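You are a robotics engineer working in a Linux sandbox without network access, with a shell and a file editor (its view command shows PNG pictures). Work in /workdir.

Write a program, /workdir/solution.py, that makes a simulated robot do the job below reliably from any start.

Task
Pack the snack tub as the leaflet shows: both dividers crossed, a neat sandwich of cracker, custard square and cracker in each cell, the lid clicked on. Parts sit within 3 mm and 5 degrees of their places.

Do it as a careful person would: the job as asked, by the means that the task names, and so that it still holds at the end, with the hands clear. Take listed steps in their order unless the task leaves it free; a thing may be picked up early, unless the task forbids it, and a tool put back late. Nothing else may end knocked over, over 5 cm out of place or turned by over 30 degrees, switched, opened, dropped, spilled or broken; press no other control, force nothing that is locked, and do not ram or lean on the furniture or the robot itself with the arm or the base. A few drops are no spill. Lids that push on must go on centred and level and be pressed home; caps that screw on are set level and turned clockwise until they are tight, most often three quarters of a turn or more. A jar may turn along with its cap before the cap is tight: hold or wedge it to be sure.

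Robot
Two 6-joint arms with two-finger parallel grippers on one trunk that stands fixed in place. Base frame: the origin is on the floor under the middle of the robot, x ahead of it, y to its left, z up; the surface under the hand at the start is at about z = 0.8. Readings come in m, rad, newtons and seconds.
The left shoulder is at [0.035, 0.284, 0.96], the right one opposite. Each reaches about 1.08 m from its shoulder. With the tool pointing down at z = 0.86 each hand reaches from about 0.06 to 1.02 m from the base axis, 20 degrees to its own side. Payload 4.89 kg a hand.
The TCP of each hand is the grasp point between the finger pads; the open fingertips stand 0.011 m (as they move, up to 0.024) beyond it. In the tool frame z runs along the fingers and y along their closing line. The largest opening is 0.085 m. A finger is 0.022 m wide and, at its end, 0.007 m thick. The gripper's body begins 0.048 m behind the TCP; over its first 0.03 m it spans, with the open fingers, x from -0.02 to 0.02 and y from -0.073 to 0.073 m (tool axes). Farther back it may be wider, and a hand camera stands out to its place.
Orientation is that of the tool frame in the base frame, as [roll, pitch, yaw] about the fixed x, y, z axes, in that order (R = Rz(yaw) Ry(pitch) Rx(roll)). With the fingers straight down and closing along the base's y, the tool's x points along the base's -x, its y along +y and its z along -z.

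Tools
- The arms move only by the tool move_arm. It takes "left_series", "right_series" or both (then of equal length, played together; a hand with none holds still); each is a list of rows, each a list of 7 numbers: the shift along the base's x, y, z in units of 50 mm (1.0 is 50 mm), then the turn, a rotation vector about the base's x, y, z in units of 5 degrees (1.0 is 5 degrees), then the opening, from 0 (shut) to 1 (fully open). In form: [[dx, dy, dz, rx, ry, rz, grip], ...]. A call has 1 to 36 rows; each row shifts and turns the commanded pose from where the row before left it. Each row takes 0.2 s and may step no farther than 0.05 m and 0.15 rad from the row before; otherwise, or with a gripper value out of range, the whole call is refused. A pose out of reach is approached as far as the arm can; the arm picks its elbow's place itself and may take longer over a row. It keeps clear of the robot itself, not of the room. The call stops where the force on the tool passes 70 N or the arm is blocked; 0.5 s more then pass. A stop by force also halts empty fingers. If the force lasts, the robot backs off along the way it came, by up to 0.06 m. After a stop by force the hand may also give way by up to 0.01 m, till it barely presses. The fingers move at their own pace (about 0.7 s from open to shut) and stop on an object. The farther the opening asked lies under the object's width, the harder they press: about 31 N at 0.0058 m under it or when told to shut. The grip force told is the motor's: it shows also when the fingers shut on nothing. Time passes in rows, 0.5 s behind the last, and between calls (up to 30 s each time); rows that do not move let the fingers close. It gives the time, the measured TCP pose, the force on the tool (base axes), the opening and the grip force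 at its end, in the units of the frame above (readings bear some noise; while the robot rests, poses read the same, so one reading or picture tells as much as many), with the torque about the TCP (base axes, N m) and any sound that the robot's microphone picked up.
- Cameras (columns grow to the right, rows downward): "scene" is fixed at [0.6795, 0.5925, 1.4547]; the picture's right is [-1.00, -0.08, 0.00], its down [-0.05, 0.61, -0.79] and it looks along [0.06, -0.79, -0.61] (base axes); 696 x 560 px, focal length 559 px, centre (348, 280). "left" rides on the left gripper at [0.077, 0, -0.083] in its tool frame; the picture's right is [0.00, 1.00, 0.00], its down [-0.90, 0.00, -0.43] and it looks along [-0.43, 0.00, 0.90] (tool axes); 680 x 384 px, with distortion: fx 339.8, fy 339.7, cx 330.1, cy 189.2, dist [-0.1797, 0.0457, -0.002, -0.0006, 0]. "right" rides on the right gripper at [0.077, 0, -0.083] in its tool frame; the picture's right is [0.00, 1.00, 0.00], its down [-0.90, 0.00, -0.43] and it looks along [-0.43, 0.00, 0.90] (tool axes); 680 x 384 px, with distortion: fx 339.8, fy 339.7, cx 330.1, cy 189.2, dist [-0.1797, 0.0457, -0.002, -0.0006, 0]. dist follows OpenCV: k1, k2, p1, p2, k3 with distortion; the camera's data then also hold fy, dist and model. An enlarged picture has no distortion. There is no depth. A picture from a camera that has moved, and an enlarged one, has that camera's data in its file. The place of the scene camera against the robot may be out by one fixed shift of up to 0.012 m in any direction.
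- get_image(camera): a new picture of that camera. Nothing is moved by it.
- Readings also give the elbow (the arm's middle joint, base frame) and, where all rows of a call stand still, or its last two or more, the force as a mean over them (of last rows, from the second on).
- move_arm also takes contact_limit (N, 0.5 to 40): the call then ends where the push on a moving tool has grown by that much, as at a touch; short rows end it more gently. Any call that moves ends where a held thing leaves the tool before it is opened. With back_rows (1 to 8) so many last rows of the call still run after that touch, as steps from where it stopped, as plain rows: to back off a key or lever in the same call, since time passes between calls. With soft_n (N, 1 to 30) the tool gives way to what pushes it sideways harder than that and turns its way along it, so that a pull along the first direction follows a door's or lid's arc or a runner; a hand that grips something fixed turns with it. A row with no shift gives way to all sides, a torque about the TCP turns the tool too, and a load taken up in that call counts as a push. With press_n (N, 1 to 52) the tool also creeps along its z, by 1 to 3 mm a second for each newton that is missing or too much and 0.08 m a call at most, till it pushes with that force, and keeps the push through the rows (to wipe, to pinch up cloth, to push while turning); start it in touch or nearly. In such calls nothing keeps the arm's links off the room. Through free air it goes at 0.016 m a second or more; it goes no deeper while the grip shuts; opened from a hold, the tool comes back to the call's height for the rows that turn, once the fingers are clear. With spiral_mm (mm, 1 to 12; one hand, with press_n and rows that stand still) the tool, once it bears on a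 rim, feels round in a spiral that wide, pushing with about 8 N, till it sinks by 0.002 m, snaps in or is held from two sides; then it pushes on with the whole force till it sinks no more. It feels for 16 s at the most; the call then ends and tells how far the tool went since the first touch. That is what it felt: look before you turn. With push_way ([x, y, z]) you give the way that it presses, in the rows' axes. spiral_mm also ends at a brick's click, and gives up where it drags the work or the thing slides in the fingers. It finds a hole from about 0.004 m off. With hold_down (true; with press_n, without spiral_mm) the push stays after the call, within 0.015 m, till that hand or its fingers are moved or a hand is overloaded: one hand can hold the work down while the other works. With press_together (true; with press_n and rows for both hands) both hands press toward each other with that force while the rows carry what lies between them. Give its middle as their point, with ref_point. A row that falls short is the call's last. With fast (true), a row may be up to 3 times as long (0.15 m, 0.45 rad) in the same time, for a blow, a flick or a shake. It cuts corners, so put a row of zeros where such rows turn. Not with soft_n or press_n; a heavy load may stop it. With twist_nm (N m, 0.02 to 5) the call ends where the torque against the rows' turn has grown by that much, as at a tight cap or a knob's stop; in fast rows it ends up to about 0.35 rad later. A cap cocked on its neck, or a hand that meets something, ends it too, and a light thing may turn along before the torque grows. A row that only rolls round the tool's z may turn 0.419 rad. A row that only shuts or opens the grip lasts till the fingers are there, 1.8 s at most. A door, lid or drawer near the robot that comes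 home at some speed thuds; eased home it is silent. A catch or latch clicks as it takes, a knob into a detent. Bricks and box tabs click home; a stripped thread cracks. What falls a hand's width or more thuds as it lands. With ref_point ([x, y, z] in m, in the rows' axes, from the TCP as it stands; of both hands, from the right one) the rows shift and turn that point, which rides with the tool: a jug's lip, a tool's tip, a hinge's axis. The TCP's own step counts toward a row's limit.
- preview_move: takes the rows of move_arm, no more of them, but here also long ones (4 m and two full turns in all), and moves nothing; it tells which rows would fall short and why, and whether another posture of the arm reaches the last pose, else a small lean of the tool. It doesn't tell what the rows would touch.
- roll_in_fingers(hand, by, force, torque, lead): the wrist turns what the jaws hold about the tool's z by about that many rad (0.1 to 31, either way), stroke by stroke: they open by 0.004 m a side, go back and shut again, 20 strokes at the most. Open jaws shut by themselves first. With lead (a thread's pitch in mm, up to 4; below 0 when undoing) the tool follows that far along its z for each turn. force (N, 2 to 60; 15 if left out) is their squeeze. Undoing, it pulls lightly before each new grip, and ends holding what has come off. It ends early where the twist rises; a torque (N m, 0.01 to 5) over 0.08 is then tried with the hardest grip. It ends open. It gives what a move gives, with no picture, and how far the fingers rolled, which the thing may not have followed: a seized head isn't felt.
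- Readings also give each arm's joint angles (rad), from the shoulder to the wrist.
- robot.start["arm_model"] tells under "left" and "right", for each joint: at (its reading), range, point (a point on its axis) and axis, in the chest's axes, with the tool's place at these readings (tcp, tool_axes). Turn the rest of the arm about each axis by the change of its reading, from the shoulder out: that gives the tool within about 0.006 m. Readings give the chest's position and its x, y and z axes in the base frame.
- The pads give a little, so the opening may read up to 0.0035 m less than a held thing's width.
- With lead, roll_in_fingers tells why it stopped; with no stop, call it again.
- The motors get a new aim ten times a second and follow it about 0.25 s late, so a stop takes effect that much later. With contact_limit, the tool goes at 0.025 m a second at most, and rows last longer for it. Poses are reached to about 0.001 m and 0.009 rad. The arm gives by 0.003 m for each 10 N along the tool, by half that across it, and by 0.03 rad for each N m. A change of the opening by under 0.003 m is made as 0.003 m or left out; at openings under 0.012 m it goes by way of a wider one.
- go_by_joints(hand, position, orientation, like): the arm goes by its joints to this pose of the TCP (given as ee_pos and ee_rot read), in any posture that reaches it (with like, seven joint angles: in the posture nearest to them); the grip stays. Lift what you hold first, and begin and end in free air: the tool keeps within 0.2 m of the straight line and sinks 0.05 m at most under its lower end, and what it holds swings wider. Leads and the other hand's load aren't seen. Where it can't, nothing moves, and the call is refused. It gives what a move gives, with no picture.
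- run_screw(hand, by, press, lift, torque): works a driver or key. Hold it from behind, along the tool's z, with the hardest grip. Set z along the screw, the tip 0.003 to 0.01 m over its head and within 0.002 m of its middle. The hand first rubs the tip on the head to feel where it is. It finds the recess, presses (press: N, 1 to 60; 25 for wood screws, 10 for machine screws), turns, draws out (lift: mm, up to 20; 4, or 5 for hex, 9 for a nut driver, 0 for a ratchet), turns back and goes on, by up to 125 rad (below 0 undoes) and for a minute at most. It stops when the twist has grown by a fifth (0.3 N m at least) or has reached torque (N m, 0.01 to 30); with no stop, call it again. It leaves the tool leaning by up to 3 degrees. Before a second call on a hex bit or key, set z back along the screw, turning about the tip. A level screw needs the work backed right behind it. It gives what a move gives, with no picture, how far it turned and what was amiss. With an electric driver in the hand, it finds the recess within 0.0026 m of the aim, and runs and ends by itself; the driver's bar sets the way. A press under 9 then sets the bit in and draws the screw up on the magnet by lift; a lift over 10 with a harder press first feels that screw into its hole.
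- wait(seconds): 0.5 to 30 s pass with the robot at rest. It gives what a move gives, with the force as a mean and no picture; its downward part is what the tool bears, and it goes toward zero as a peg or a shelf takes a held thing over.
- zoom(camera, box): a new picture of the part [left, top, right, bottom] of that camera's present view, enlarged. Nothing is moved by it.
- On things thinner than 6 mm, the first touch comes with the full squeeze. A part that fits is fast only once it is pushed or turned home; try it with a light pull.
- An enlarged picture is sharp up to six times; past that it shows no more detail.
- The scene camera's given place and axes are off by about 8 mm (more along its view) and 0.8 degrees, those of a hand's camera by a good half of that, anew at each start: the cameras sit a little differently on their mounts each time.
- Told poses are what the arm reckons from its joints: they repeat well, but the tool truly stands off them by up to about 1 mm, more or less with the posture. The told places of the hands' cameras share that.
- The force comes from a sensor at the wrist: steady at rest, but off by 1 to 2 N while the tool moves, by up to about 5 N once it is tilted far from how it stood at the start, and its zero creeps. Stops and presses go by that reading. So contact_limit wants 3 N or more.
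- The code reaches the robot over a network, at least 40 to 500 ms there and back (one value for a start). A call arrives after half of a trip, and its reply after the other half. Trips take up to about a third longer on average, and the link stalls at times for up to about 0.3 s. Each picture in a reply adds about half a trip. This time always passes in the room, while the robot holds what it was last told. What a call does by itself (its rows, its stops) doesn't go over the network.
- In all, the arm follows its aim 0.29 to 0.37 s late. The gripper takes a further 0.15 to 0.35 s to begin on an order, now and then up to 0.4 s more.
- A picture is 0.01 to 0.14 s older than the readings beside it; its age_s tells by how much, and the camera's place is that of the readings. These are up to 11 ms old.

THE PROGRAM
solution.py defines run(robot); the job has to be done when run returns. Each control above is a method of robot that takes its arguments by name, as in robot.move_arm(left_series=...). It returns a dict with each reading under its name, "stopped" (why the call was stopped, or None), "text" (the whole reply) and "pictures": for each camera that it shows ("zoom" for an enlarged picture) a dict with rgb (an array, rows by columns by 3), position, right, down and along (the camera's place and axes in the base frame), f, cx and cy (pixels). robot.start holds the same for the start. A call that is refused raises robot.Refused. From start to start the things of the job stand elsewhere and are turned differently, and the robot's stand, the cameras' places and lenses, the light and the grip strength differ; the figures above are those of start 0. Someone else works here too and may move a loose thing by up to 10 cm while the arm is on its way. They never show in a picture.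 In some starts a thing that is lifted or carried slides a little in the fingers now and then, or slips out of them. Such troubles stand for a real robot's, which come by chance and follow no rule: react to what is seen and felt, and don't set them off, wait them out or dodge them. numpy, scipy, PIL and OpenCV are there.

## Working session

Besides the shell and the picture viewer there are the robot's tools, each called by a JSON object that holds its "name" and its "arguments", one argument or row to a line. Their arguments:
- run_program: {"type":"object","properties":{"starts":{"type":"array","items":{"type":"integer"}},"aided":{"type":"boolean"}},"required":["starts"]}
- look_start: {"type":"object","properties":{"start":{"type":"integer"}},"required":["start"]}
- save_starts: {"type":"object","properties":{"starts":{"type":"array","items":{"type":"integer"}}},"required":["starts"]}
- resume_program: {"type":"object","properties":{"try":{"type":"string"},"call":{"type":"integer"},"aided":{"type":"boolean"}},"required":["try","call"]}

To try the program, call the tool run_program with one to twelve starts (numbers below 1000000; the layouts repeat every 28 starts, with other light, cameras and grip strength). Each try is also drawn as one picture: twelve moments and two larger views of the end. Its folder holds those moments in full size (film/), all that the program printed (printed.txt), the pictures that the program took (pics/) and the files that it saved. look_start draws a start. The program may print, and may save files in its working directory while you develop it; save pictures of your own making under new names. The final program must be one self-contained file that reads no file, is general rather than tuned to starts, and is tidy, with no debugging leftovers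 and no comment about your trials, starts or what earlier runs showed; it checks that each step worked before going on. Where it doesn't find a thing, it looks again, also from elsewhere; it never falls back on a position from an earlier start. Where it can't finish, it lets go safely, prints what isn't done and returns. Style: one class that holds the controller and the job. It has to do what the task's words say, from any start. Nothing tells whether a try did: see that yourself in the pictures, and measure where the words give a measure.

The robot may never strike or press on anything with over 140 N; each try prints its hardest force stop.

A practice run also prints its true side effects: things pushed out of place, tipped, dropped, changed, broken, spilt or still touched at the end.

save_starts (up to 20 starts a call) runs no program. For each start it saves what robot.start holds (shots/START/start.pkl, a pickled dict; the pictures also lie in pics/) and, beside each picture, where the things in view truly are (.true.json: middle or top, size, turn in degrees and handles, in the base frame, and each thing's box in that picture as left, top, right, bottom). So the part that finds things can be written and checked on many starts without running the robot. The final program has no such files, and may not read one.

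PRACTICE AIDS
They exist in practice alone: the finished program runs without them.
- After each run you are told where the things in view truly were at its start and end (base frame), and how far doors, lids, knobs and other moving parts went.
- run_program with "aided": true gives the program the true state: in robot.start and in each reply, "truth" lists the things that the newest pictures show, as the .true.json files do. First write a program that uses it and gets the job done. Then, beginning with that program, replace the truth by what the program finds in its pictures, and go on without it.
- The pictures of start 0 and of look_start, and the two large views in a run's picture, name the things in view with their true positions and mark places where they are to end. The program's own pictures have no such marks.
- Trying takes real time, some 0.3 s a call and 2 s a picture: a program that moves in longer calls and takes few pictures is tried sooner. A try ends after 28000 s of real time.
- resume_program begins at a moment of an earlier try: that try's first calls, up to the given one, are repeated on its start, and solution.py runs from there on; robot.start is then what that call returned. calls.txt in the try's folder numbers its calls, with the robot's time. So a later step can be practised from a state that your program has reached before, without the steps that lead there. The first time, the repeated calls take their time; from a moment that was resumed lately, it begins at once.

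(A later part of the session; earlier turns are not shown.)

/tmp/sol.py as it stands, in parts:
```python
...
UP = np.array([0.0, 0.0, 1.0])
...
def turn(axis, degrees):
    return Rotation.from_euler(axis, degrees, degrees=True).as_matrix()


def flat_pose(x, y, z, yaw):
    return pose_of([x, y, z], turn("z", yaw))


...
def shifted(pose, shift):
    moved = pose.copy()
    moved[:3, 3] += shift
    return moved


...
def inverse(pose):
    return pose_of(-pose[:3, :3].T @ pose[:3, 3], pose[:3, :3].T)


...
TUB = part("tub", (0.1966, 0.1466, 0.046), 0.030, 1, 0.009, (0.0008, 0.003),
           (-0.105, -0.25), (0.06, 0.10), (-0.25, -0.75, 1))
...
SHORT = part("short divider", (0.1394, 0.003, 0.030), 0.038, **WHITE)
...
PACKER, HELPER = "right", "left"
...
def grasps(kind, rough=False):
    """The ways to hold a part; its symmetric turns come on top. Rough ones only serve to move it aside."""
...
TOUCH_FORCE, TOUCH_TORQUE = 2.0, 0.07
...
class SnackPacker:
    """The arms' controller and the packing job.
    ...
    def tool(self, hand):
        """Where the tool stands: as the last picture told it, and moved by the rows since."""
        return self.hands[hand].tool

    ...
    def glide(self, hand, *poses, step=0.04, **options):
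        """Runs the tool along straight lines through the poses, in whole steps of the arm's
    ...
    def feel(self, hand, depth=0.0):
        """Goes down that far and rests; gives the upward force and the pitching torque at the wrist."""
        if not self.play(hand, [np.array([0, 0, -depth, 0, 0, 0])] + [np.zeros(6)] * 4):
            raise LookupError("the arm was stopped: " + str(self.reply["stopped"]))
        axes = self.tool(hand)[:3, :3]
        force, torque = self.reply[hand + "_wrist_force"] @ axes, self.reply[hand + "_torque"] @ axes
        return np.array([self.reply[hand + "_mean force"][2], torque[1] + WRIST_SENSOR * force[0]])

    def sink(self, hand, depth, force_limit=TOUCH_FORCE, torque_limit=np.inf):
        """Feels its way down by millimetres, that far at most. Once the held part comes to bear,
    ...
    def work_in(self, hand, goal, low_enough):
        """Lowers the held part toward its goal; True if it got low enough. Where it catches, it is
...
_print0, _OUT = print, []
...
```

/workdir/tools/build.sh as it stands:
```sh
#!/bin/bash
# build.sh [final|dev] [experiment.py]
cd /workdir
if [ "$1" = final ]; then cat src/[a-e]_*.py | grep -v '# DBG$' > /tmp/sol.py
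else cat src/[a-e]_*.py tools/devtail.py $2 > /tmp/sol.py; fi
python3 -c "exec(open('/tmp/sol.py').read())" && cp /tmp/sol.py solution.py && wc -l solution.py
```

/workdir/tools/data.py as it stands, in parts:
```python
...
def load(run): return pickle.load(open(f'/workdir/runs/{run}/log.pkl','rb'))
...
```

```bash
cd /workdir/tools; cat > /tmp/x.py <<'EOF'

def experiment(robot):
    job = SnackPacker(robot); job.hands[PACKER].opening = 0.0
    job.feel(PACKER, -0.003)
    home = job.tool(PACKER); ax = turn("z", 8)
    for x, y in ((1, 0), (1, 1), (1, -1), (0, 0), (0, 1), (0, -1), (-1, 0), (1, 0), (2, 0), (0, 0)):
        goal = shifted(home, ax @ [x * 0.001, y * 0.001, 0])
        job.glide(PACKER, goal, step=0.001)
        b = job.sink(PACKER, 0.006, torque_limit=TOUCH_TORQUE)
        p = job.reply["right_ee_pos"]
        r = robot.get_image(camera="right"); T = {t["name"][:5]: t["centre"] for t in r.get("truth") or [] if t["name"] in ("short divider", "snack tub")}
        _print0((x, y), p, None if b is None else np.round(b, 2), T)
        job.glide(PACKER, shifted(job.tool(PACKER), (home - job.tool(PACKER))[2, 3] * UP), step=0.001)
EOF
./build.sh dev /tmp/x.py
```

```text
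1981 solution.py
```

{"name": "resume_program", "arguments": {
  "try": "053_start58",
  "call": 329,
  "aided": true
}}

```text
start 58: the program ran to its end; ended at 883 s after 102 calls; force stops 0; side effects: cs short is still touched; picture: runs/057_start58/film.png
truly, at the start (base frame, m): snack tub middle [0.941, -0.07, 0.823], turned -92.0 degrees; long divider middle [0.955, -0.303, 0.823], turned -105.0 degrees; short divider middle [0.901, -0.288, 0.823], turned -105.0 degrees; plain cracker middle [0.678, 0.25, 0.817], turned -88.0 degrees; plain cracker middle [0.748, 0.25, 0.817], turned -88.0 degrees; custard square middle [0.797, -0.31, 0.812], turned 83.0 degrees; plain cracker middle [0.678, 0.16, 0.817], turned -91.0 degrees; plain cracker middle [0.748, 0.16, 0.817], turned -92.0 degrees; custard square middle [0.725, -0.246, 0.813], turned 85.0 degrees; plain cracker middle [0.679, 0.07, 0.817], turned -90.0 degrees; plain cracker middle [0.749, 0.07, 0.817], turned -92.0 degrees; custard square middle [0.749, -0.412, 0.805], turned -86.0 degrees; plain cracker middle [0.679, -0.02, 0.817], turned -87.0 degrees; plain cracker middle [0.749, -0.02, 0.817], turned -89.0 degrees; custard square middle [0.679, -0.148, 0.813], turned -129.0 degrees; snack tub lid middle [0.931, 0.184, 0.814], turned -63.0 degrees
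truly, at the end (base frame, m): snack tub middle [0.892, -0.089, 0.823], turned -82.0 degrees; long divider middle [0.892, -0.089, 0.819], turned -82.0 degrees; short divider middle [0.891, -0.089, 0.843], turned 8.0 degrees; plain cracker middle [0.678, 0.25, 0.817], turned -88.0 degrees; plain cracker middle [0.748, 0.25, 0.817], turned -88.0 degrees; custard square middle [0.797, -0.31, 0.812], turned 83.0 degrees; plain cracker middle [0.678, 0.16, 0.817], turned -91.0 degrees; plain cracker middle [0.748, 0.16, 0.817], turned -92.0 degrees; custard square middle [0.725, -0.246, 0.813], turned 85.0 degrees; plain cracker middle [0.679, 0.07, 0.817], turned -90.0 degrees; plain cracker middle [0.749, 0.07, 0.817], turned -92.0 degrees; custard square middle [0.749, -0.412, 0.805], turned -86.0 degrees; plain cracker middle [0.679, -0.02, 0.817], turned -87.0 degrees; plain cracker middle [0.749, -0.02, 0.817], turned -89.0 degrees; custard square middle [0.679, -0.148, 0.813], turned -129.0 degrees; snack tub lid middle [0.931, 0.184, 0.814], turned -63.0 degrees
(1, 0) [0.8728, -0.0918, 0.8646] [ 3.48 -0.13] {'snack': [0.892, -0.088, 0.823], 'short': [0.893, -0.089, 0.84]}
(1, 1) [0.8719, -0.0904, 0.8611] None {'snack': [0.892, -0.088, 0.823], 'short': [0.892, -0.088, 0.837]}
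(1, -1) [0.872, -0.0927, 0.8654] [3.26 0.03] {'snack': [0.892, -0.088, 0.823], 'short': [0.892, -0.09, 0.841]}
(0, 0) [0.8711, -0.0914, 0.8614] None {'snack': [0.892, -0.088, 0.823], 'short': [0.891, -0.089, 0.837]}
(0, 1) [0.871, -0.0905, 0.8652] [2.74 0.05] {'snack': [0.892, -0.088, 0.823], 'short': [0.891, -0.088, 0.841]}
(0, -1) [0.8711, -0.0924, 0.8653] [ 3.1  -0.05] {'snack': [0.892, -0.089, 0.823], 'short': [0.891, -0.09, 0.841]}
(-1, 0) [0.8703, -0.0913, 0.8614] None {'snack': [0.891, -0.089, 0.823], 'short': [0.89, -0.089, 0.837]}
(1, 0) [0.872, -0.0916, 0.8614] None {'snack': [0.891, -0.089, 0.823], 'short': [0.892, -0.089, 0.837]}
(2, 0) [0.8727, -0.0919, 0.8648] [ 1.9  -0.12] {'snack': [0.892, -0.089, 0.823], 'short': [0.893, -0.089, 0.841]}
(0, 0) [0.871, -0.0913, 0.8612] None {'snack': [0.892, -0.089, 0.823], 'short': [0.891, -0.089, 0.837]}
```

```bash
cd /workdir/tools; cat > /tmp/x.py <<'EOF'

def experiment(robot):
    job = SnackPacker(robot); arm = job.hands[PACKER]; arm.opening = 0.0
    job.feel(PACKER, -0.003)
    home = shifted(job.tool(PACKER), turn("z", 8) @ [-0.0005, 0.0006, 0])
    hold = next(grasps(SHORT)); arm.load = SimpleNamespace(kind=SHORT, pose=inverse(hold.tool), hold=hold)
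    job.known[TUB.name] = [flat_pose(0.891, -0.089, 0.823, 98)]
    for dy, dyaw, dz in ((-0.7, 0, 0), (-1.5, 0, 0), (-1.0, 0.5, 0), (-1.0, -0.5, 0), (1.2, 0.4, 0), (-1.5, 0.4, 3), (0.8, -0.7, 3)):
        goal = shifted(home @ arm.load.pose, -(0.0254 + dz / 1000) * UP) @ flat_pose(0, dy / 1000, 0, dyaw)
        job.glide(PACKER, shifted(goal, (0.0254 + dz / 1000) * UP) @ hold.tool, step=0.001)
        n = len(_OUT); ok = job.work_in(PACKER, goal, 0.010 + dz / 1000)
        _print0((dy, dyaw, dz), ok, len(_OUT) - n, " ; ".join(" ".join(l.split()[3:]) for l in _OUT[n:n + 7]))
        job.glide(PACKER, shifted(job.tool(PACKER), (home - job.tool(PACKER))[2, 3] * UP), step=0.001)
EOF
./build.sh dev /tmp/x.py
```

```text
1981 solution.py
```

{"name": "resume_program", "arguments": {
  "try": "053_start58",
  "call": 329,
  "aided": true
}}

```text
start 58: the program ran to its end; ended at 1600 s after 417 calls; force stops 0; side effects: cs short is still touched; picture: runs/058_start58/film.png
truly, at the start (base frame, m): snack tub middle [0.941, -0.07, 0.823], turned -92.0 degrees; long divider middle [0.955, -0.303, 0.823], turned -105.0 degrees; short divider middle [0.901, -0.288, 0.823], turned -105.0 degrees; plain cracker middle [0.678, 0.25, 0.817], turned -88.0 degrees; plain cracker middle [0.748, 0.25, 0.817], turned -88.0 degrees; custard square middle [0.797, -0.31, 0.812], turned 83.0 degrees; plain cracker middle [0.678, 0.16, 0.817], turned -91.0 degrees; plain cracker middle [0.748, 0.16, 0.817], turned -92.0 degrees; custard square middle [0.725, -0.246, 0.813], turned 85.0 degrees; plain cracker middle [0.679, 0.07, 0.817], turned -90.0 degrees; plain cracker middle [0.749, 0.07, 0.817], turned -92.0 degrees; custard square middle [0.749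, -0.412, 0.805], turned -86.0 degrees; plain cracker middle [0.679, -0.02, 0.817], turned -87.0 degrees; plain cracker middle [0.749, -0.02, 0.817], turned -89.0 degrees; custard square middle [0.679, -0.148, 0.813], turned -129.0 degrees; snack tub lid middle [0.931, 0.184, 0.814], turned -63.0 degrees
truly, at the end (base frame, m): snack tub middle [0.89, -0.096, 0.823], turned -79.0 degrees; long divider middle [0.89, -0.095, 0.819], turned -79.0 degrees; short divider middle [0.889, -0.091, 0.843], turned 6.0 degrees; plain cracker middle [0.678, 0.25, 0.817], turned -88.0 degrees; plain cracker middle [0.748, 0.25, 0.817], turned -88.0 degrees; custard square middle [0.797, -0.31, 0.812], turned 83.0 degrees; plain cracker middle [0.678, 0.16, 0.817], turned -91.0 degrees; plain cracker middle [0.748, 0.16, 0.817], turned -92.0 degrees; custard square middle [0.725, -0.246, 0.813], turned 85.0 degrees; plain cracker middle [0.679, 0.07, 0.817], turned -90.0 degrees; plain cracker middle [0.749, 0.07, 0.817], turned -92.0 degrees; custard square middle [0.749, -0.412, 0.805], turned -86.0 degrees; plain cracker middle [0.679, -0.02, 0.817], turned -87.0 degrees; plain cracker middle [0.749, -0.02, 0.817], turned -89.0 degrees; custard square middle [0.679, -0.148, 0.813], turned -129.0 degrees; snack tub lid middle [0.931, 0.184, 0.814], turned -63.0 degrees
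(-0.7, 0, 0) True 2 0.0224 2.1 -0.11 [0. 0. 0.] ; 0.0224 2.0 -0.081 [ 0. -1. 0.]
(-1.5, 0, 0) True 1 0.0224 2.8 -0.014 [0. 0. 0.]
(-1.0, 0.5, 0) True 1 0.0224 2.6 0.032 [0. 0. 0.]
(-1.0, -0.5, 0) True 2 0.0214 3.5 -0.13 [0. 0. 0.] ; 0.0224 2.0 -0.168 [ 0. -0.9 0. ]
(1.2, 0.4, 0) True 4 0.0224 2.9 -0.037 [0. 0. 0.] ; 0.0224 2.8 0.001 [ 0. -0.6 -0.8] ; 0.0224 2.7 0.048 [ 0. -1.4 1.4] ; 0.0224 1.9 -0.091 [ 0. 1.6 -1.7]
(-1.5, 0.4, 3) True 6 0.0174 3.9 0.019 [0. 0. 0.] ; 0.0174 3.6 -0.06 [0. 1. 1.] ; 0.0184 2.8 -0.048 [ 0. -1. -1.] ; 0.0174 4.1 -0.072 [0. 0.4 0.2] ; 0.0174 3.7 -0.004 [1. 1.4 1.2] ; 0.0184 2.8 -0.072 [-1. 1.4 1.2]
(0.8, -0.7, 3) False 24 0.0254 3.0 0.009 [0. 0. 0.] ; 0.0254 2.8 -0.012 [ 0. -0.4 -0.8] ; 0.0254 2.8 0.045 [ 0. -1.3 1.3] ; 0.0254 3.2 -0.053 [ 0. 1.7 -1.7] ; 0.0254 2.9 -0.074 [0. 2.3 2.5] ; 0.0254 3.0 0.016 [ 0. -0.9 -2.5] ; 0.0254 3.0 -0.111 [ 0. -2.5 0.9]
```

```bash
cd /workdir; ls; ls tools; cat tools/build.sh; wc -l src/*.py solution.py; diff <(cat tools/final_v2.py) solution.py | head -50
```

```text
pics
runs
shots
solution.py
src
start0
tools
view
build.sh
collect.py
data.py
dbg.py
devtail.py
ed.py
ev.py
explore_base.py
final_v1.py
final_v2.py
fl.py
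k.py
mont.py
recorder.py
slides.py
surveys.py
t_before.py
t_cal2.py
t_cal3.py
t_calib.py
t_checks.py
t_col.py
t_det.py
t_det2.py
t_end.py
t_final.py
t_fit.py
t_grasp.py
t_grip.py
t_grip2.py
t_held.py
t_hold.py
t_hold_extract.py
t_hue.py
t_lay.py
t_lid.py
t_like.py
t_meas.py
t_mos.py
t_open.py
t_pick.py
t_plan.py
t_prop.py
t_shape.py
t_slide.py
t_stop.py
t_sur.py
t_sur2.py
t_sur2b.py
t_tub.py
t_x.py
t_z.py
truth.py
u.py
x_div.py
x_drag.py
x_drop.py
x_fall.py
x_gap.py
x_grip.py
x_lid.py
x_res.py
x_resume.py
x_rib.py
x_small.py
#!/bin/bash
# build.sh [final|dev] [experiment.py]
cd /workdir
if [ "$1" = final ]; then cat src/[a-e]_*.py | grep -v '# DBG$' > /tmp/sol.py
else cat src/[a-e]_*.py tools/devtail.py $2 > /tmp/sol.py; fi
python3 -c "exec(open('/tmp/sol.py').read())" && cp /tmp/sol.py solution.py && wc -l solution.py
    97 src/a_geometry.py
   141 src/b_views.py
   453 src/c_fit.py
   236 src/d_plan.py
   992 src/e_job.py
  1981 solution.py
  3900 total
1092a1093
>                 print("   slid?", kind.name, ((inverse(pose) @ slid.pose)[:3, 3] * 1e3).round(1), round(slid.strength, 2))  # DBG
1257a1259
>         print("  fallen?", kind.name, fit and (fit.pose[:3, 3].round(4), round(tilt_of(fit.pose)), round(fit.support, 2)))  # DBG
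1465a1468
>             print("  caught at", round(height, 4), round(force, 1), round(torque, 3), (aim * 1e3).round(1))  # DBG
1551a1555
>         print("Drag clear", (twist[:2] * 1e3).round(), round(np.degrees(twist[5])))  # DBG
1581a1586
>         print("Nudge", kind.name, pushes, (shift * 1e3).round(1), round(swing), round(tilt_of(pose)))  # DBG
1691a1697
>             print("Stack", under.name, ((inverse(tub @ place) @ pose)[:3, 3] * 1e3).round(1))  # DBG
1722a1729
>             print("Fallen", pose[:3, 3].round(4), round(yaw_of(pose)), round(tilt_of(pose)), top, [(t["centre"], t["yaw"], t["tilt"]) for t in self.reply.get("truth") or [] if t["name"] == kind.name])  # DBG
1774a1782
>         print("   sags", np.round(sags, 4))  # DBG
1787a1796
>         print("  pushed", self.height_over(hand, goal))  # DBG
1802a1812
>         print("   touch", round(self.height_over(hand, goal), 4))  # DBG
1822a1833
>         print("   pressed", force, self.reply.get("heard"))  # DBG
1824a1836
>         print("   weight", weight)  # DBG
1837a1850
>             print("Lid off", (off[:3, 3] * 1e3).round(1), round(tilt_of(off), 1))  # DBG
1846a1860
>             if gap(pose, goal) < 0.02: print(kind.name, place[:2, 3], "off", ((inverse(goal) @ pose)[:3, 3] * 1e3).round(1), round(wrap(yaw_of(inverse(goal) @ pose), kind.period), 1), round(tilt_of(pose), 1))  # DBG
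1905a1920,1981
> 
> 
> # ---- development harness ----
> import pickle as _pk, traceback as _tb, time as _time
> _LOG = []
> _print0, _OUT = print, []
> def print(*a, **k):
>     line = ' '.join(map(str, a)); _OUT.append('%d %s' % (len(_LOG) - 1, line))
>     if line[:1].isupper() or line.startswith('  File') or globals().get('LOUD'): _print0(len(_LOG) - 1, line.replace('the commanded pose is now the measured one', '')[:150])
> class _Recorder:
>     def __init__(self, robot):
>         self._r, self.start, self.Refused = robot, robot.start, robot.Refused
>         _LOG.append(dict(call='start', args={}, reply=robot.start, notes=[]))
>     def __getattr__(self, name):
>         fn = getattr(self._r, name)
>         def call(**kw):
>             reply = fn(**kw)
>             import sys
>             f, st = sys._getframe(1), []
>             while f:
>                 if 'self' in f.f_locals and f.f_code.co_name not in ('call', 'play', 'glide', 'wrapped'): st.append(f.f_code.co_name)
```

```bash
cd /workdir; cat src/e_job.py | sed -n 1,520p
```

```text
# ---------------------------------------------------------------- the robot

PARTS = (TUB, LID, CRACKER, CUSTARD, LONG, SHORT, *FALLEN.values())
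BENCH = (np.array([0.45, -0.80]), np.array([1.08, 0.45]))
PARKED = {"right": (0.46, -0.50, 1.08), "left": (0.46, 0.50, 1.08)}
OVERVIEW = {"right": [(0.62, -0.10, 0), (0.82, -0.12, 12), (0.82, -0.45, 12), (0.60, -0.45, 0)],
            "left": [(0.62, 0.15, 0), (0.82, 0.15, 12)]}
# Yaw, lean, distance and roll of each view, and how far aside it aims.
CALIBRATION_VIEWS = [(0, -25, 0.20, 0, 0), (0, -20, 0.24, 0, 0.12), (0, -20, 0.24, 0, -0.12), (0, 0, 0.24, 0, 0),
                     (80, -10, 0.22, 0, 0), (40, -15, 0.30, 15, 0), (0, 15, 0.30, 0, 0), (-40, -15, 0.30, -15, 0),
                     (-80, -10, 0.22, 0, 0)]
STEEP_VIEWS = [(80, -15), (70, -8), (50, 0), (25, 0), (25, 10), (25, 20)]
SLANTED_VIEWS = [(100, 10), (80, 10), (60, 10), (40, 15)]
MEETING = pose_of([0.76, 0.0, 0.93], turn("ZY", [-45, 20]))
STEP_BACK = pose_of([0, 0, -0.06])
TRAVEL_Z = 0.885
STEEPEST_TOOL = 45.0
ATTEMPTS = 12
NUDGE_OPENING = 0.03
WRIST_SENSOR = 0.15
TOUCH_FORCE, TOUCH_TORQUE = 2.0, 0.07
NUDGES = [(reach * x, reach * y, reach * y) for reach in (0.001, 0.002, 0.003)
          for x, y in ((0, 1), (0, -1), (1, 0), (-1, 0), (1, 1), (-1, -1), (1, -1), (-1, 1))]


class SnackPacker:
    """The arms' controller and the packing job.

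    All poses are kept as the hand cameras see them. A LookupError means that a thing is not
    where or as it was thought to be and is answered by looking again; a RuntimeError ends the job.
    """

    def __init__(self, robot):
        self.robot, self.reply = robot, robot.start
        self.hands = {name: SimpleNamespace(tool=self.told_pose(name), opening=MAX_OPENING, load=None,
                                            seat=None, rise=0.0, white=np.ones(3, np.float32))
                      for name in ARM_BASE}
        self.known = {kind.name: [] for kind in PARTS}
        self.fixtures = {}
        self.tub_views = []
        self.packed = []
        self.failed_grasps = []
        self.farthest = np.inf
        self.stray = None
        self.clicked = False

    # ------------------------------------------------------------ moving

    def told_pose(self, hand):
        rotation = Rotation.from_euler("xyz", self.reply[hand + "_ee_rot"]).as_matrix()
        return pose_of(self.reply[hand + "_ee_pos"], rotation)

    def tool(self, hand):
        """Where the tool stands: as the last picture told it, and moved by the rows since."""
        return self.hands[hand].tool

    def play(self, hand, rows, **options):
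        """Plays rows of shifts and turns; True if they ran to their end."""
        arm = self.hands[hand]
        for first in range(0, len(rows), 36):
            batch = np.array(rows[first:first + 36])
            series = np.column_stack([batch[:, :3] / 0.05, np.degrees(batch[:, 3:]) / 5,
                                      np.full(len(batch), arm.opening / MAX_OPENING)])
            self.reply = self.robot.move_arm(**{hand + "_series": series.tolist()}, **options)
            if self.reply["stopped"]:
                arm.tool = shifted(self.told_pose(hand), arm.rise * UP)
                return False
            for row in batch:
                arm.tool = twisted(arm.tool, row)
        return True

    def glide(self, hand, *poses, step=0.04, **options):
        """Runs the tool along straight lines through the poses, in whole steps of the arm's
        resolution; True if it arrived."""
        rows, at = [], self.tool(hand)
        for goal in poses:
            start, twist = at, np.round(twist_between(at, goal) / RESOLUTION) * RESOLUTION
            count = max(np.linalg.norm(twist[:3]) / step, np.linalg.norm(twist[3:]) / min(0.13, 5 * step), 1)
            for share in np.linspace(0, 1, int(np.ceil(count)) + 1)[1:]:
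                next_pose = drawn_in(hand, twisted(start, share * twist))
                rows.append(twist_between(at, next_pose))
                at = next_pose
        return self.play(hand, rows + [np.zeros(6)], **options)

    def move(self, hand, *poses, **options):
        if not self.glide(hand, *poses, **options):
            raise LookupError("the arm was stopped: " + str(self.reply["stopped"]))
        load = self.hands[hand].load
        if load and not self.holds(hand):
            raise LookupError(f"the {load.kind.name} slipped out of the fingers")

    def holds(self, hand):
        """Whether the fingers press on something; pads that bounce are given time to settle."""
        for _ in range(3):
            if self.reply[hand + "_gripper_force"] > 0.7 and self.reply[hand + "_gripper_width"] > 0.001:
                return True
            self.reply = self.robot.wait(seconds=0.5)
        return False

    def travel(self, hand, goal, height=TRAVEL_Z, **options):
        """Goes up, over and down; wide turns are made nearer to the robot and never through its back."""
        start = self.tool(hand)
        if gap(start, goal) < 0.01 and abs(tool_yaw(goal) - tool_yaw(start)) < 10:
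            return self.move(hand, goal, **options)
        way = [shifted(pose, UP * max(height - pose[2, 3], 0.0)) for pose in (start, goal)]
        swing = tool_yaw(goal) - tool_yaw(start)
        if abs(swing) > 100:
            way.insert(1, pose_of((way[0][:3, 3] + way[1][:3, 3]) / 2 - [0.05, 0, 0],
                                  turn("z", swing / 2) @ start[:3, :3]))
        return self.move(hand, *way, goal, **options)

    def set_opening(self, hand, opening):
        """Moves the fingers alone and gives the opening that they came to."""
        self.hands[hand].opening = opening
        for _ in range(3):
            if self.play(hand, [np.zeros(6)]):
                break
        return self.reply[hand + "_gripper_width"]

    def lift_clear(self, hand, height=TRAVEL_Z, step=0.008):
        self.move(hand, shifted(self.tool(hand), max(height - self.tool(hand)[2, 3], 0.0) * UP), step=step)

    def park(self, hand):
        self.travel(hand, pose_of(PARKED[hand], tool_rotation(0)), 1.05)

    def take_turn(self, hand):
        """Clears the other arm out of this one's way."""
        other = HELPER if hand == PACKER else PACKER
        if np.linalg.norm(self.tool(other)[:3, 3] - PARKED[other]) > 0.02:
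            self.park(other)

    # ------------------------------------------------------------ seeing

    def look(self, hand):
        """A new view from the hand. It also renews the pose of the tool and of what it holds."""
        arm = self.hands[hand]
        picture = self.robot.get_image(camera=hand)["pictures"][hand]
        view = make_view(picture, np.eye(4) if arm.seat is None else arm.seat, arm.rise)
        view.rgb /= arm.white
        view.screens = [(kind, tub @ place) for kind, place in self.packed[:2] for tub in self.known[TUB.name]]
        arm.tool = view.told @ inverse(CAMERA)
        hide_fingers(view, arm.tool, self.reply[hand + "_gripper_width"], 16 if arm.seat is None else 5)
        if arm.load:
            self.measure_load(view, arm.tool, arm.load)
        return view

    def measure_load(self, view, tool, load):
        """Fits the held part: first as the pads must have set it, then as it may have slid in them."""
        kind, pose = load.kind, tool @ load.pose
        if kind.thin or kind is TUB:
            fit = fit_pose([view], kind, pose, freedom(y=0.002, yaw=0.02))
            pose = fit.pose if fit.support > 0.8 else pose
        elif kind is LID:
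            fit = fit_pose([view], kind, pose, freedom(0.001, 0.003, pitch=0.03, yaw=0.02))
            slid = fit_pose([view], kind, pose, freedom(0.001, 0.01, 0.005, 0.1, 0.03, 0.02), (0, 0.008, 0.01))
            pose = slid.pose if slid.merit > fit.merit + 0.05 else fit.pose
        else:
            # The edges of the food that shows behind it could be taken for its own.
            plain = without_outlines(view, self.topmost_food())
            fit = fit_pose([plain], on_any_ground(kind), pose, freedom(x=0.001))
            slid = max((fit_pose([plain], on_any_ground(kind), shifted(pose, -sag * UP), freedom(z=0.002, pitch=0.04))
                        for sag in (0.0025, 0.0045, 0.007)), key=lambda fit: fit.merit)
            if slid.merit > fit.merit + 0.07 and (pose - slid.pose)[2, 3] > 0.0018:
                print("   slid?", kind.name, ((inverse(pose) @ slid.pose)[:3, 3] * 1e3).round(1), round(slid.strength, 2))  # DBG
                pose = pose_of(slid.pose[:3, 3], pose[:3, :3])
            elif fit.strength > 0.2:
                pose = fit.pose
        load.pose = inverse(tool) @ pose
        hide_part(view, kind, pose)

    def look_round(self, hand, target, distance, slanted=False):
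        """Two views of a point from opposite sides, as steep as the arm's reach allows, or three slanted ones."""
        heading = np.degrees(np.arctan2(*(target - ARM_BASE[hand])[1::-1]))
        if not self.hands[hand].load:
            self.hands[hand].opening = MAX_OPENING
        for swing, lean in SLANTED_VIEWS if slanted else STEEP_VIEWS:
            poses = [viewpoint(target, np.clip(heading + side * swing, -120, 120), lean, distance)
                     for side in (-1, 1) + (0,) * slanted]
            if all(gap(pose, drawn_in(hand, pose)) < 0.015 for pose in poses):
                break
        views = []
        for pose in sorted(poses, key=lambda pose: abs(tool_yaw(pose) - tool_yaw(self.tool(hand)))):
            self.travel(hand, pose)
            views.append(self.look(hand))
        return views

    def scan(self, hand, count=None, yaw=0.0):
        self.take_turn(hand)
        self.hands[hand].opening = MAX_OPENING
        views = []
        for x, y, lean in OVERVIEW[hand][:count]:
            self.travel(hand, pose_of([x, y, 1.08], tool_rotation(yaw, lean)))
            views.append(self.look(hand))
        return views

    def calibrate(self, hand):
        """Finds the camera's white point and seat, and the table's height, from views of the crackers."""
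        arm = self.hands[hand]
        for count, yaw in ((2, 0), (None, 30), (None, -30)):
            arm.white = np.ones(3, np.float32)
            views = self.scan(hand, count, yaw)
            arm.white = table_colour(views)
            for view in views:
                view.rgb /= arm.white
            crackers = [pose[:3, 3] for _, pose in propose(views, CRACKER, CRACKER.top, *BENCH, least=0.5)]
            if len(crackers) < 4:
                continue
            middle = np.mean(sorted(crackers, key=lambda spot: np.linalg.norm(spot - ARM_BASE[hand]))[:4], 0)
            middle[2] = CRACKER.top
            close = []
            for yaw, lean, distance, roll, aside in CALIBRATION_VIEWS:
                self.travel(hand, viewpoint(middle + [0, aside, 0], yaw, lean, distance, roll))
                close.append(self.look(hand))
            solved = solve_seat(close + views, middle)
            heights = solved.points[abs(solved.points[:, 2] - CRACKER.top) < 0.006, 2] if solved else []
            if len(heights) > 15:
                arm.seat, arm.rise = solved.seat, CRACKER.top - np.median(heights)
                return
        raise RuntimeError(f"the {hand} camera could not be calibrated")

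    def survey(self, attempt):
        """Looks over the whole bench, from another side at each attempt, and lists what lies on it."""
        for hand, arm in self.hands.items():
            if arm.seat is None:
                self.calibrate(hand)
        yaw = (0, 30, -30)[attempt % 3]
        views = self.scan(HELPER, yaw=yaw) + self.scan(PACKER, yaw=yaw)
        self.notice(views, TUB, *BENCH)
        for view in views:
            hide_part(view, TUB, self.tub, 4)
        self.known.update({kind.name: [] for kind in PARTS[1:]})
        for kind in (LID, CRACKER, CUSTARD):
            self.notice(views, kind, *BENCH)
        for kind in filter(self.count_left, (LONG, SHORT)):
            stands = [at[:2, 3] for at in self.fixture(STAND) + self.known[LONG.name]]
            if not (stands and self.notice(views, kind, stands[0] - 0.1, stands[0] + 0.1)
                    or self.notice(views, kind, *BENCH)):
                self.notice(views, FALLEN[kind.name], *BENCH)
        self.find_fixtures(views)
        if attempt < 2 and not self.packed and not self.fixture(RACK):
            raise LookupError("the rack is not in sight")
        self.farthest = min(self.farthest, max(pose[0, 3] for _, pose in self.obstacles(None, None)) + 0.11)

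    def fixture(self, kind):
        return [pose for other, pose in self.fixtures.values() if other is kind]

    def find_fixtures(self, views):
        """The board by its colour; the rack and the stand by what they carry."""
        def box_round(kind, points):
            (x, y), size, yaw = cv2.minAreaRect(np.float32(points))
            self.fixtures[kind.name] = kind, flat_pose(x, y, TABLE_Z + kind.size[2] / 2, yaw + 90 * (size[1] > size[0]))

        grid = plane_grid(*BENCH, 0.002, BOARD.top)
        blue = (mosaic(views, [likeness(view, BOARD) for view in views], grid)[0] > 0.6).astype(np.uint8)
        blue = cv2.morphologyEx(blue, cv2.MORPH_OPEN, np.ones((3, 3)))
        count, labels, stats, _ = cv2.connectedComponentsWithStats(cv2.dilate(blue, np.ones((15, 15))))
        if count > 1:
            largest = labels == 1 + stats[1:, cv2.CC_STAT_AREA].argmax()
            box_round(BOARD, grid[largest & (blue > 0)][:, :2])
        racked = [pose for pose in self.known[CRACKER.name] if abs(pose[2, 3] - CRACKER.top + 0.003) < 0.007]
        if len(racked) > 6 and not self.fixture(RACK):
            box_round(RACK, np.concatenate([footprint(CRACKER, pose) for pose in racked]))
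        dividers = [footprint(kind, pose) for kind in (LONG, SHORT) for pose in self.known[kind.name]]
        if dividers and not self.fixture(STAND):
            box_round(STAND, np.concatenate(dividers))

    def packed_poses(self, kind):
        return [self.tub @ place for other, place in self.packed if other is kind]

    def topmost_food(self):
        """The kind and pose of the packed food that lies uppermost in each cell."""
        return [(kind, self.tub @ place) for kind, place in self.packed[2:][-len(CELLS):]]

    def count_left(self, kind):
        return kind.count - len(self.packed_poses(kind))

    def notice(self, views, kind, low, high):
        """Renews the list of loose parts of one kind from what the views show of an area."""
        def is_packed(pose):
            return any(gap(pose, at) < 0.015 and pose[2, 3] < at[2, 3] + 0.0025 for at in self.packed_poses(kind))

        def should_show(pose):
            inside = (pose[:2, 3] > low + 0.01).all() and (pose[:2, 3] < high - 0.01).all()
            return inside and any(in_sight(view, kind, pose) > 0.9 for view in views)

        left = self.count_left(kind)
        last = self.tub if kind is TUB and self.known[TUB.name] else None
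        found = [pose for pose in detect(views, kind, low, high, last)
                 if pose[0, 3] < self.farthest and (kind.period > 90.0 or not is_packed(pose))][:left]
        unseen = [pose for pose in self.known[kind.name]
                  if (kind is TUB or not should_show(pose)) and all(gap(pose, other) > 0.04 for other in found)]
        if found and last is not None:
            found = [min(turns_of(found[0], 180), key=lambda pose: abs(wrap(yaw_of(pose) - yaw_of(last))))]
        self.known[kind.name] = (found + unseen)[:left]
        return found

    def locate(self, hand, kind, guess):
        """Measures the part nearest to a guessed pose from close views; looks farther if need be."""
        near = 0.19 if kind.size[0] < 0.1 else 0.24
        for distance in (near, near, 0.33, near):
            target = guess[:3, 3]
            views = self.look_round(hand, target, distance)
            if kind.thin:
                for view in views:
                    hide_part(view, TUB, self.tub, 4)
            found = self.notice(views, kind, target[:2] - 0.13, target[:2] + 0.13)
            pose = min(found, key=lambda pose: gap(pose, guess), default=None)
            there = pose is not None and gap(pose, guess) < 0.03
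            if (kind is not TUB and not kind.thin
                    and not (there and fit_pose(views, kind, pose, freedom()).support > 0.85)):
                views += self.look_round(hand, target, near + 0.05, slanted=True)
                fallen = self.find_fallen(views, kind, guess, pose if there else None)
                if fallen is not None:
                    return fallen, views
            if there and distance == near:
                if kind is TUB:
                    self.tub_views = views
                return pose, views
            guess = guess if pose is None else pose
        raise LookupError(f"no {kind.name} is where one was seen")

    def find_fallen(self, views, kind, guess, doubtful):
        """The pose of a part that lies aslant near the guess, if it fits better than a doubtful one."""
        others = [pose for pose in self.known[kind.name] if pose is not doubtful and pose is not guess]
        solids = self.solids(kind, guess)
        alike = [(kind, pose) for pose in others] + [(other, at) for other, at in solids
                                                     if kind.plate and other.name in FALLEN]
        alike += [(other, at) for other, at in self.topmost_food() if other is kind]
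        fit = search_fallen(views, kind, guess[:3, 3], solids, alike)
        print("  fallen?", kind.name, fit and (fit.pose[:3, 3].round(4), round(tilt_of(fit.pose)), round(fit.support, 2)))  # DBG
        least = max(0.0 if doubtful is None else fit_loose(views, kind, doubtful).support, 0.75 if kind.plate else 0.6)
        if not fit or fit.support < least or fit.pose[0, 3] > self.farthest:
            return None
        self.known[kind.name] = ([fit.pose] + others)[:self.count_left(kind)]
        return fit.pose

    @property
    def tub(self):
        if not self.known[TUB.name]:
            raise LookupError("the tub is not in sight")
        return self.known[TUB.name][0]

    def track_tub(self, hand, view):
        """Checks the tub in a view and finds it anew if it was moved. True if it stayed."""
        fit = fit_pose([view], TUB, self.tub, freedom(0.001, 0.001, yaw=0.01))
        if fit.support > 0.6 and gap(fit.pose, self.tub) < 0.0015:
            self.known[TUB.name] = [fit_pose(self.tub_views + [view], TUB, self.tub, LEVEL).pose]
            return True
        self.locate(hand, TUB, self.tub)
        return False

    def obstacles(self, kind, pose):
        """All that stands on the table, except the part at that pose."""
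        loose = [(other, at) for other in PARTS for at in self.known[other.name]
                 if other is not kind or gap(at, pose) > 0.01]
        return loose + list(self.fixtures.values())

    def solids(self, kind, pose):
        """The table and the boxes that make up the obstacles near a part."""
        boxes = [(piece, at @ place) for other, at in self.obstacles(kind, pose)
                 for piece, place in PIECES.get(other.name, [(other, np.eye(4))])]
        boxes += [(other, self.tub @ place) for other, place in self.packed]
        return [TABLE] + [(other, at) for other, at in boxes
                          if gap(at, pose) < 0.15 + other.size[0] / 2 + kind.size[0] / 2]

    # ------------------------------------------------------------ handling

    def choose_grasp(self, hand, kind, pose, goal, rough=False):
        """The best grasp that reaches both the part and its goal, with the part's turn for it."""
        solids = self.solids(kind, pose)
        beside = standing_beside(kind, pose, solids)
        least, choice = np.inf, None
        for hold in sorted(grasps(kind, rough), key=lambda hold: hold.cost):
            if hold.cost > least:
                break
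            ends = [end @ hold.tool for end in turns_of(goal, 180) if reaches(hand, self.hover(kind, end) @ hold.tool)]
            if not ends or rough and min(clearance(end, hold.ready, self.solids(kind, goal)) for end in ends) < -0.001:
                continue
            for start in turns_of(pose, kind.period):
                tool = start @ hold.tool
                if not reaches(hand, shifted(tool, 0.012 * UP)) or tilt_of(tool) > STEEPEST_TOOL:
                    continue
                if min(clearance(tool, opening, solids) for opening in (hold.ready, hold.width)) < -0.0005:
                    continue
                cost = hold.cost + min(abs(tool_yaw(end) - tool_yaw(tool)) for end in ends) / 200
                cost += 600 * max(0.005 - clearance(tool, hold.ready, beside), 0.0) + max(tilt_of(tool) - 20, 0) / 10
                cost += 2 * sum((abs(twist_between(tool, failed)) < [0.004] * 3 + [0.12] * 3).all()
                                for failed in self.failed_grasps)
                if kind.thin:
                    cost += 0.6 * (tool[:2, 0] @ (self.tub - pose)[:2, 3] < 0)
                if cost < least:
                    least, choice = cost, (start, hold)
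        return choice

    def hover(self, kind, goal):
        """Where a part waits over its goal: clear of the rim if that goal is in the tub."""
        if kind is not TUB and flat_gap(kind, goal, TUB, self.tub) < 0:
            return over_rim(kind, goal)
        return shifted(goal, 0.008 * UP)

    def grip(self, hand, kind, hold):
        """Closes on a part. Soft food is closed on from near by, and no harder than it takes to hold it."""
        for squeeze in hold.squeezes:
            if kind is CUSTARD:
                self.set_opening(hand, squeeze + 0.0032)
            forces = []
            for _ in range(3):
                width = self.set_opening(hand, squeeze)
                forces.append(self.reply[hand + "_gripper_force"])
            if np.mean(forces[1:]) > 1.4:
                break
        if abs(width - hold.width + 0.001) > 0.004 or not self.holds(hand):
            raise LookupError(f"the fingers closed to {width * 1000:.0f} mm on the {kind.name}")

    def pick(self, hand, kind, views, pose, hold):
        """Takes a measured part, checking on the way down that it is still there."""
        arm = self.hands[hand]
        arm.opening = hold.ready
        self.failed_grasps.append(pose @ hold.tool)
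        self.stray = self.stray if kind is TUB else pose
        for height in (0.035, 0.006 + kind.size[2] / 2 if kind.period == 90.0 else 0.020):
            tool = pose @ hold.tool @ pose_of([0, 0, -height])
            if height > 0.03:
                self.travel(hand, tool, max(TRAVEL_Z, top_of(kind, pose) + 0.045))
            else:
                self.move(hand, tool, step=0.005, contact_limit=4)
            view = self.look(hand)
            if fit_pose([view], kind, pose, freedom(0.003, 0.003, yaw=0.03)).support < 0.55:
                raise LookupError(f"the {kind.name} has moved")
            views = views + [view]
            pose = (fit_pose(views, kind, pose, LEVEL) if kind.thin or kind is TUB
                    else fit_loose(views, kind, pose)).pose
        tool = pose @ hold.tool
        self.move(hand, tool @ pose_of([0, 0, -height]))
        if not self.glide(hand, tool, step=0.003, contact_limit=5) and (inverse(self.tool(hand)) @ tool)[2, 3] > 0.0035:
            raise LookupError(f"the fingers met something on their way to the {kind.name}")
        if kind.plate:
            self.sink(hand, 0.006)
        self.grip(hand, kind, hold)
        centred = inverse(hold.tool)
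        centred[[0, 2], 3] = (inverse(self.tool(hand)) @ pose)[[0, 2], 3]
        arm.load = SimpleNamespace(kind=kind, pose=centred, hold=hold, origin=pose)
        if kind is not TUB:
            self.known[kind.name] = [other for other in self.known[kind.name] if gap(other, pose) > 0.02]
        self.move(hand, shifted(self.tool(hand), (0.006 if kind is TUB else 0.014) * UP), step=0.005)
        self.failed_grasps.pop()
        self.look(hand)

    def tool_for(self, hand, goal):
        """The tool pose that sets the held part at the goal, or at its half turn if that is handier."""
        load, yaw = self.hands[hand].load, tool_yaw(self.tool(hand))
        tools = [end @ inverse(load.pose) for end in turns_of(goal, 180)]
        rise = self.hover(load.kind, goal)[:3, 3] - goal[:3, 3]

        def cost(tool):
            excess = max(span(hand, tool[:3, 3] + rise, tool[:3, :3]) - LONGEST_SPAN, 0.0)
            return abs(tool_yaw(tool) - yaw) + 1e5 * excess + 1e4 * (abs(tool_yaw(tool)) > WIDEST_YAW + 5)

        return min(tools, key=cost)

    def carry(self, hand, goal):
        """Brings the held part over its goal, no higher than what is in its way asks."""
        load = self.hands[hand].load
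        kind = load.kind
        end = shifted(self.tool_for(hand, goal), (self.hover(kind, goal) - goal)[:3, 3])
        legs = [shifted(end, shift) for shift in way_in(kind, self.tool(hand) @ load.pose, goal, self.tub)]
        for leg in legs + [end]:
            tool = self.tool(hand)
            start, swing = tool @ load.pose, tool_yaw(leg) - tool_yaw(tool)
            way = [flat_pose(*(start + share * (leg @ load.pose - start))[:3, 3], yaw_of(start) + share * swing)
                   for share in np.linspace(0, 1, 12)]
            tops = [top_of(other, at) for other, at in self.obstacles(kind, start)
                    if any(flat_gap(kind, pose, other, at) < (0.004 if kind is TUB else 0.03) for pose in way)]
            margin = 0.006 if kind is TUB else 0.021 if kind.thin else 0.012
            height = max(tops + [TABLE_Z]) + margin + tool[2, 3] - underside(kind, start)
            if leg is not end or kind.thin:
                leg = shifted(leg, (max(height, tool[2, 3]) - leg[2, 3]) * UP)
            self.travel(hand, leg, height, step=0.025)

    def line_up(self, hand, place):
        """Holds the part over its place in the tub till a view shows the two in line."""
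        load = self.hands[hand].load
        for attempt in range(8):
            view = self.look(hand)
            if not self.track_tub(hand, view):
                self.carry(hand, self.tub @ place)
                continue
            if load.kind.thin:
                load.pose = load.pose @ pose_of([end_offset(view, load.kind, self.tool(hand) @ load.pose), 0, 0])
            goal = self.tub @ place
            tool = shifted(self.tool_for(hand, goal), (self.hover(load.kind, goal) - goal)[:3, 3])
            miss = abs(twist_between(self.tool(hand), tool) / RESOLUTION)
            if np.delete(miss, 2).max() < 0.6 + 0.1 * attempt and miss[2] < 2:
                return
            self.move(hand, tool, step=0.005)
        raise LookupError(f"the {load.kind.name} doesn't come into line with the tub")

    def height_over(self, hand, goal):
        return (self.tool(hand) @ self.hands[hand].load.pose - goal)[2, 3]

    def feel(self, hand, depth=0.0):
        """Goes down that far and rests; gives the upward force and the pitching torque at the wrist."""
        if not self.play(hand, [np.array([0, 0, -depth, 0, 0, 0])] + [np.zeros(6)] * 4):
            raise LookupError("the arm was stopped: " + str(self.reply["stopped"]))
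        axes = self.tool(hand)[:3, :3]
        force, torque = self.reply[hand + "_wrist_force"] @ axes, self.reply[hand + "_torque"] @ axes
        return np.array([self.reply[hand + "_mean force"][2], torque[1] + WRIST_SENSOR * force[0]])

    def sink(self, hand, depth, force_limit=TOUCH_FORCE, torque_limit=np.inf):
        """Feels its way down by millimetres, that far at most. Once the held part comes to bear,
        it stops and gives the rise in force and torque; else it gives None."""
        free = [self.feel(hand), self.feel(hand)]
        for _ in range(round(depth / RESOLUTION[2])):
            for down in (RESOLUTION[2], 0.0):
                felt = self.feel(hand, down)
                force, torque = felt - np.median(free, 0)
                if force < force_limit and abs(torque) < torque_limit:
                    free.append(felt)
```

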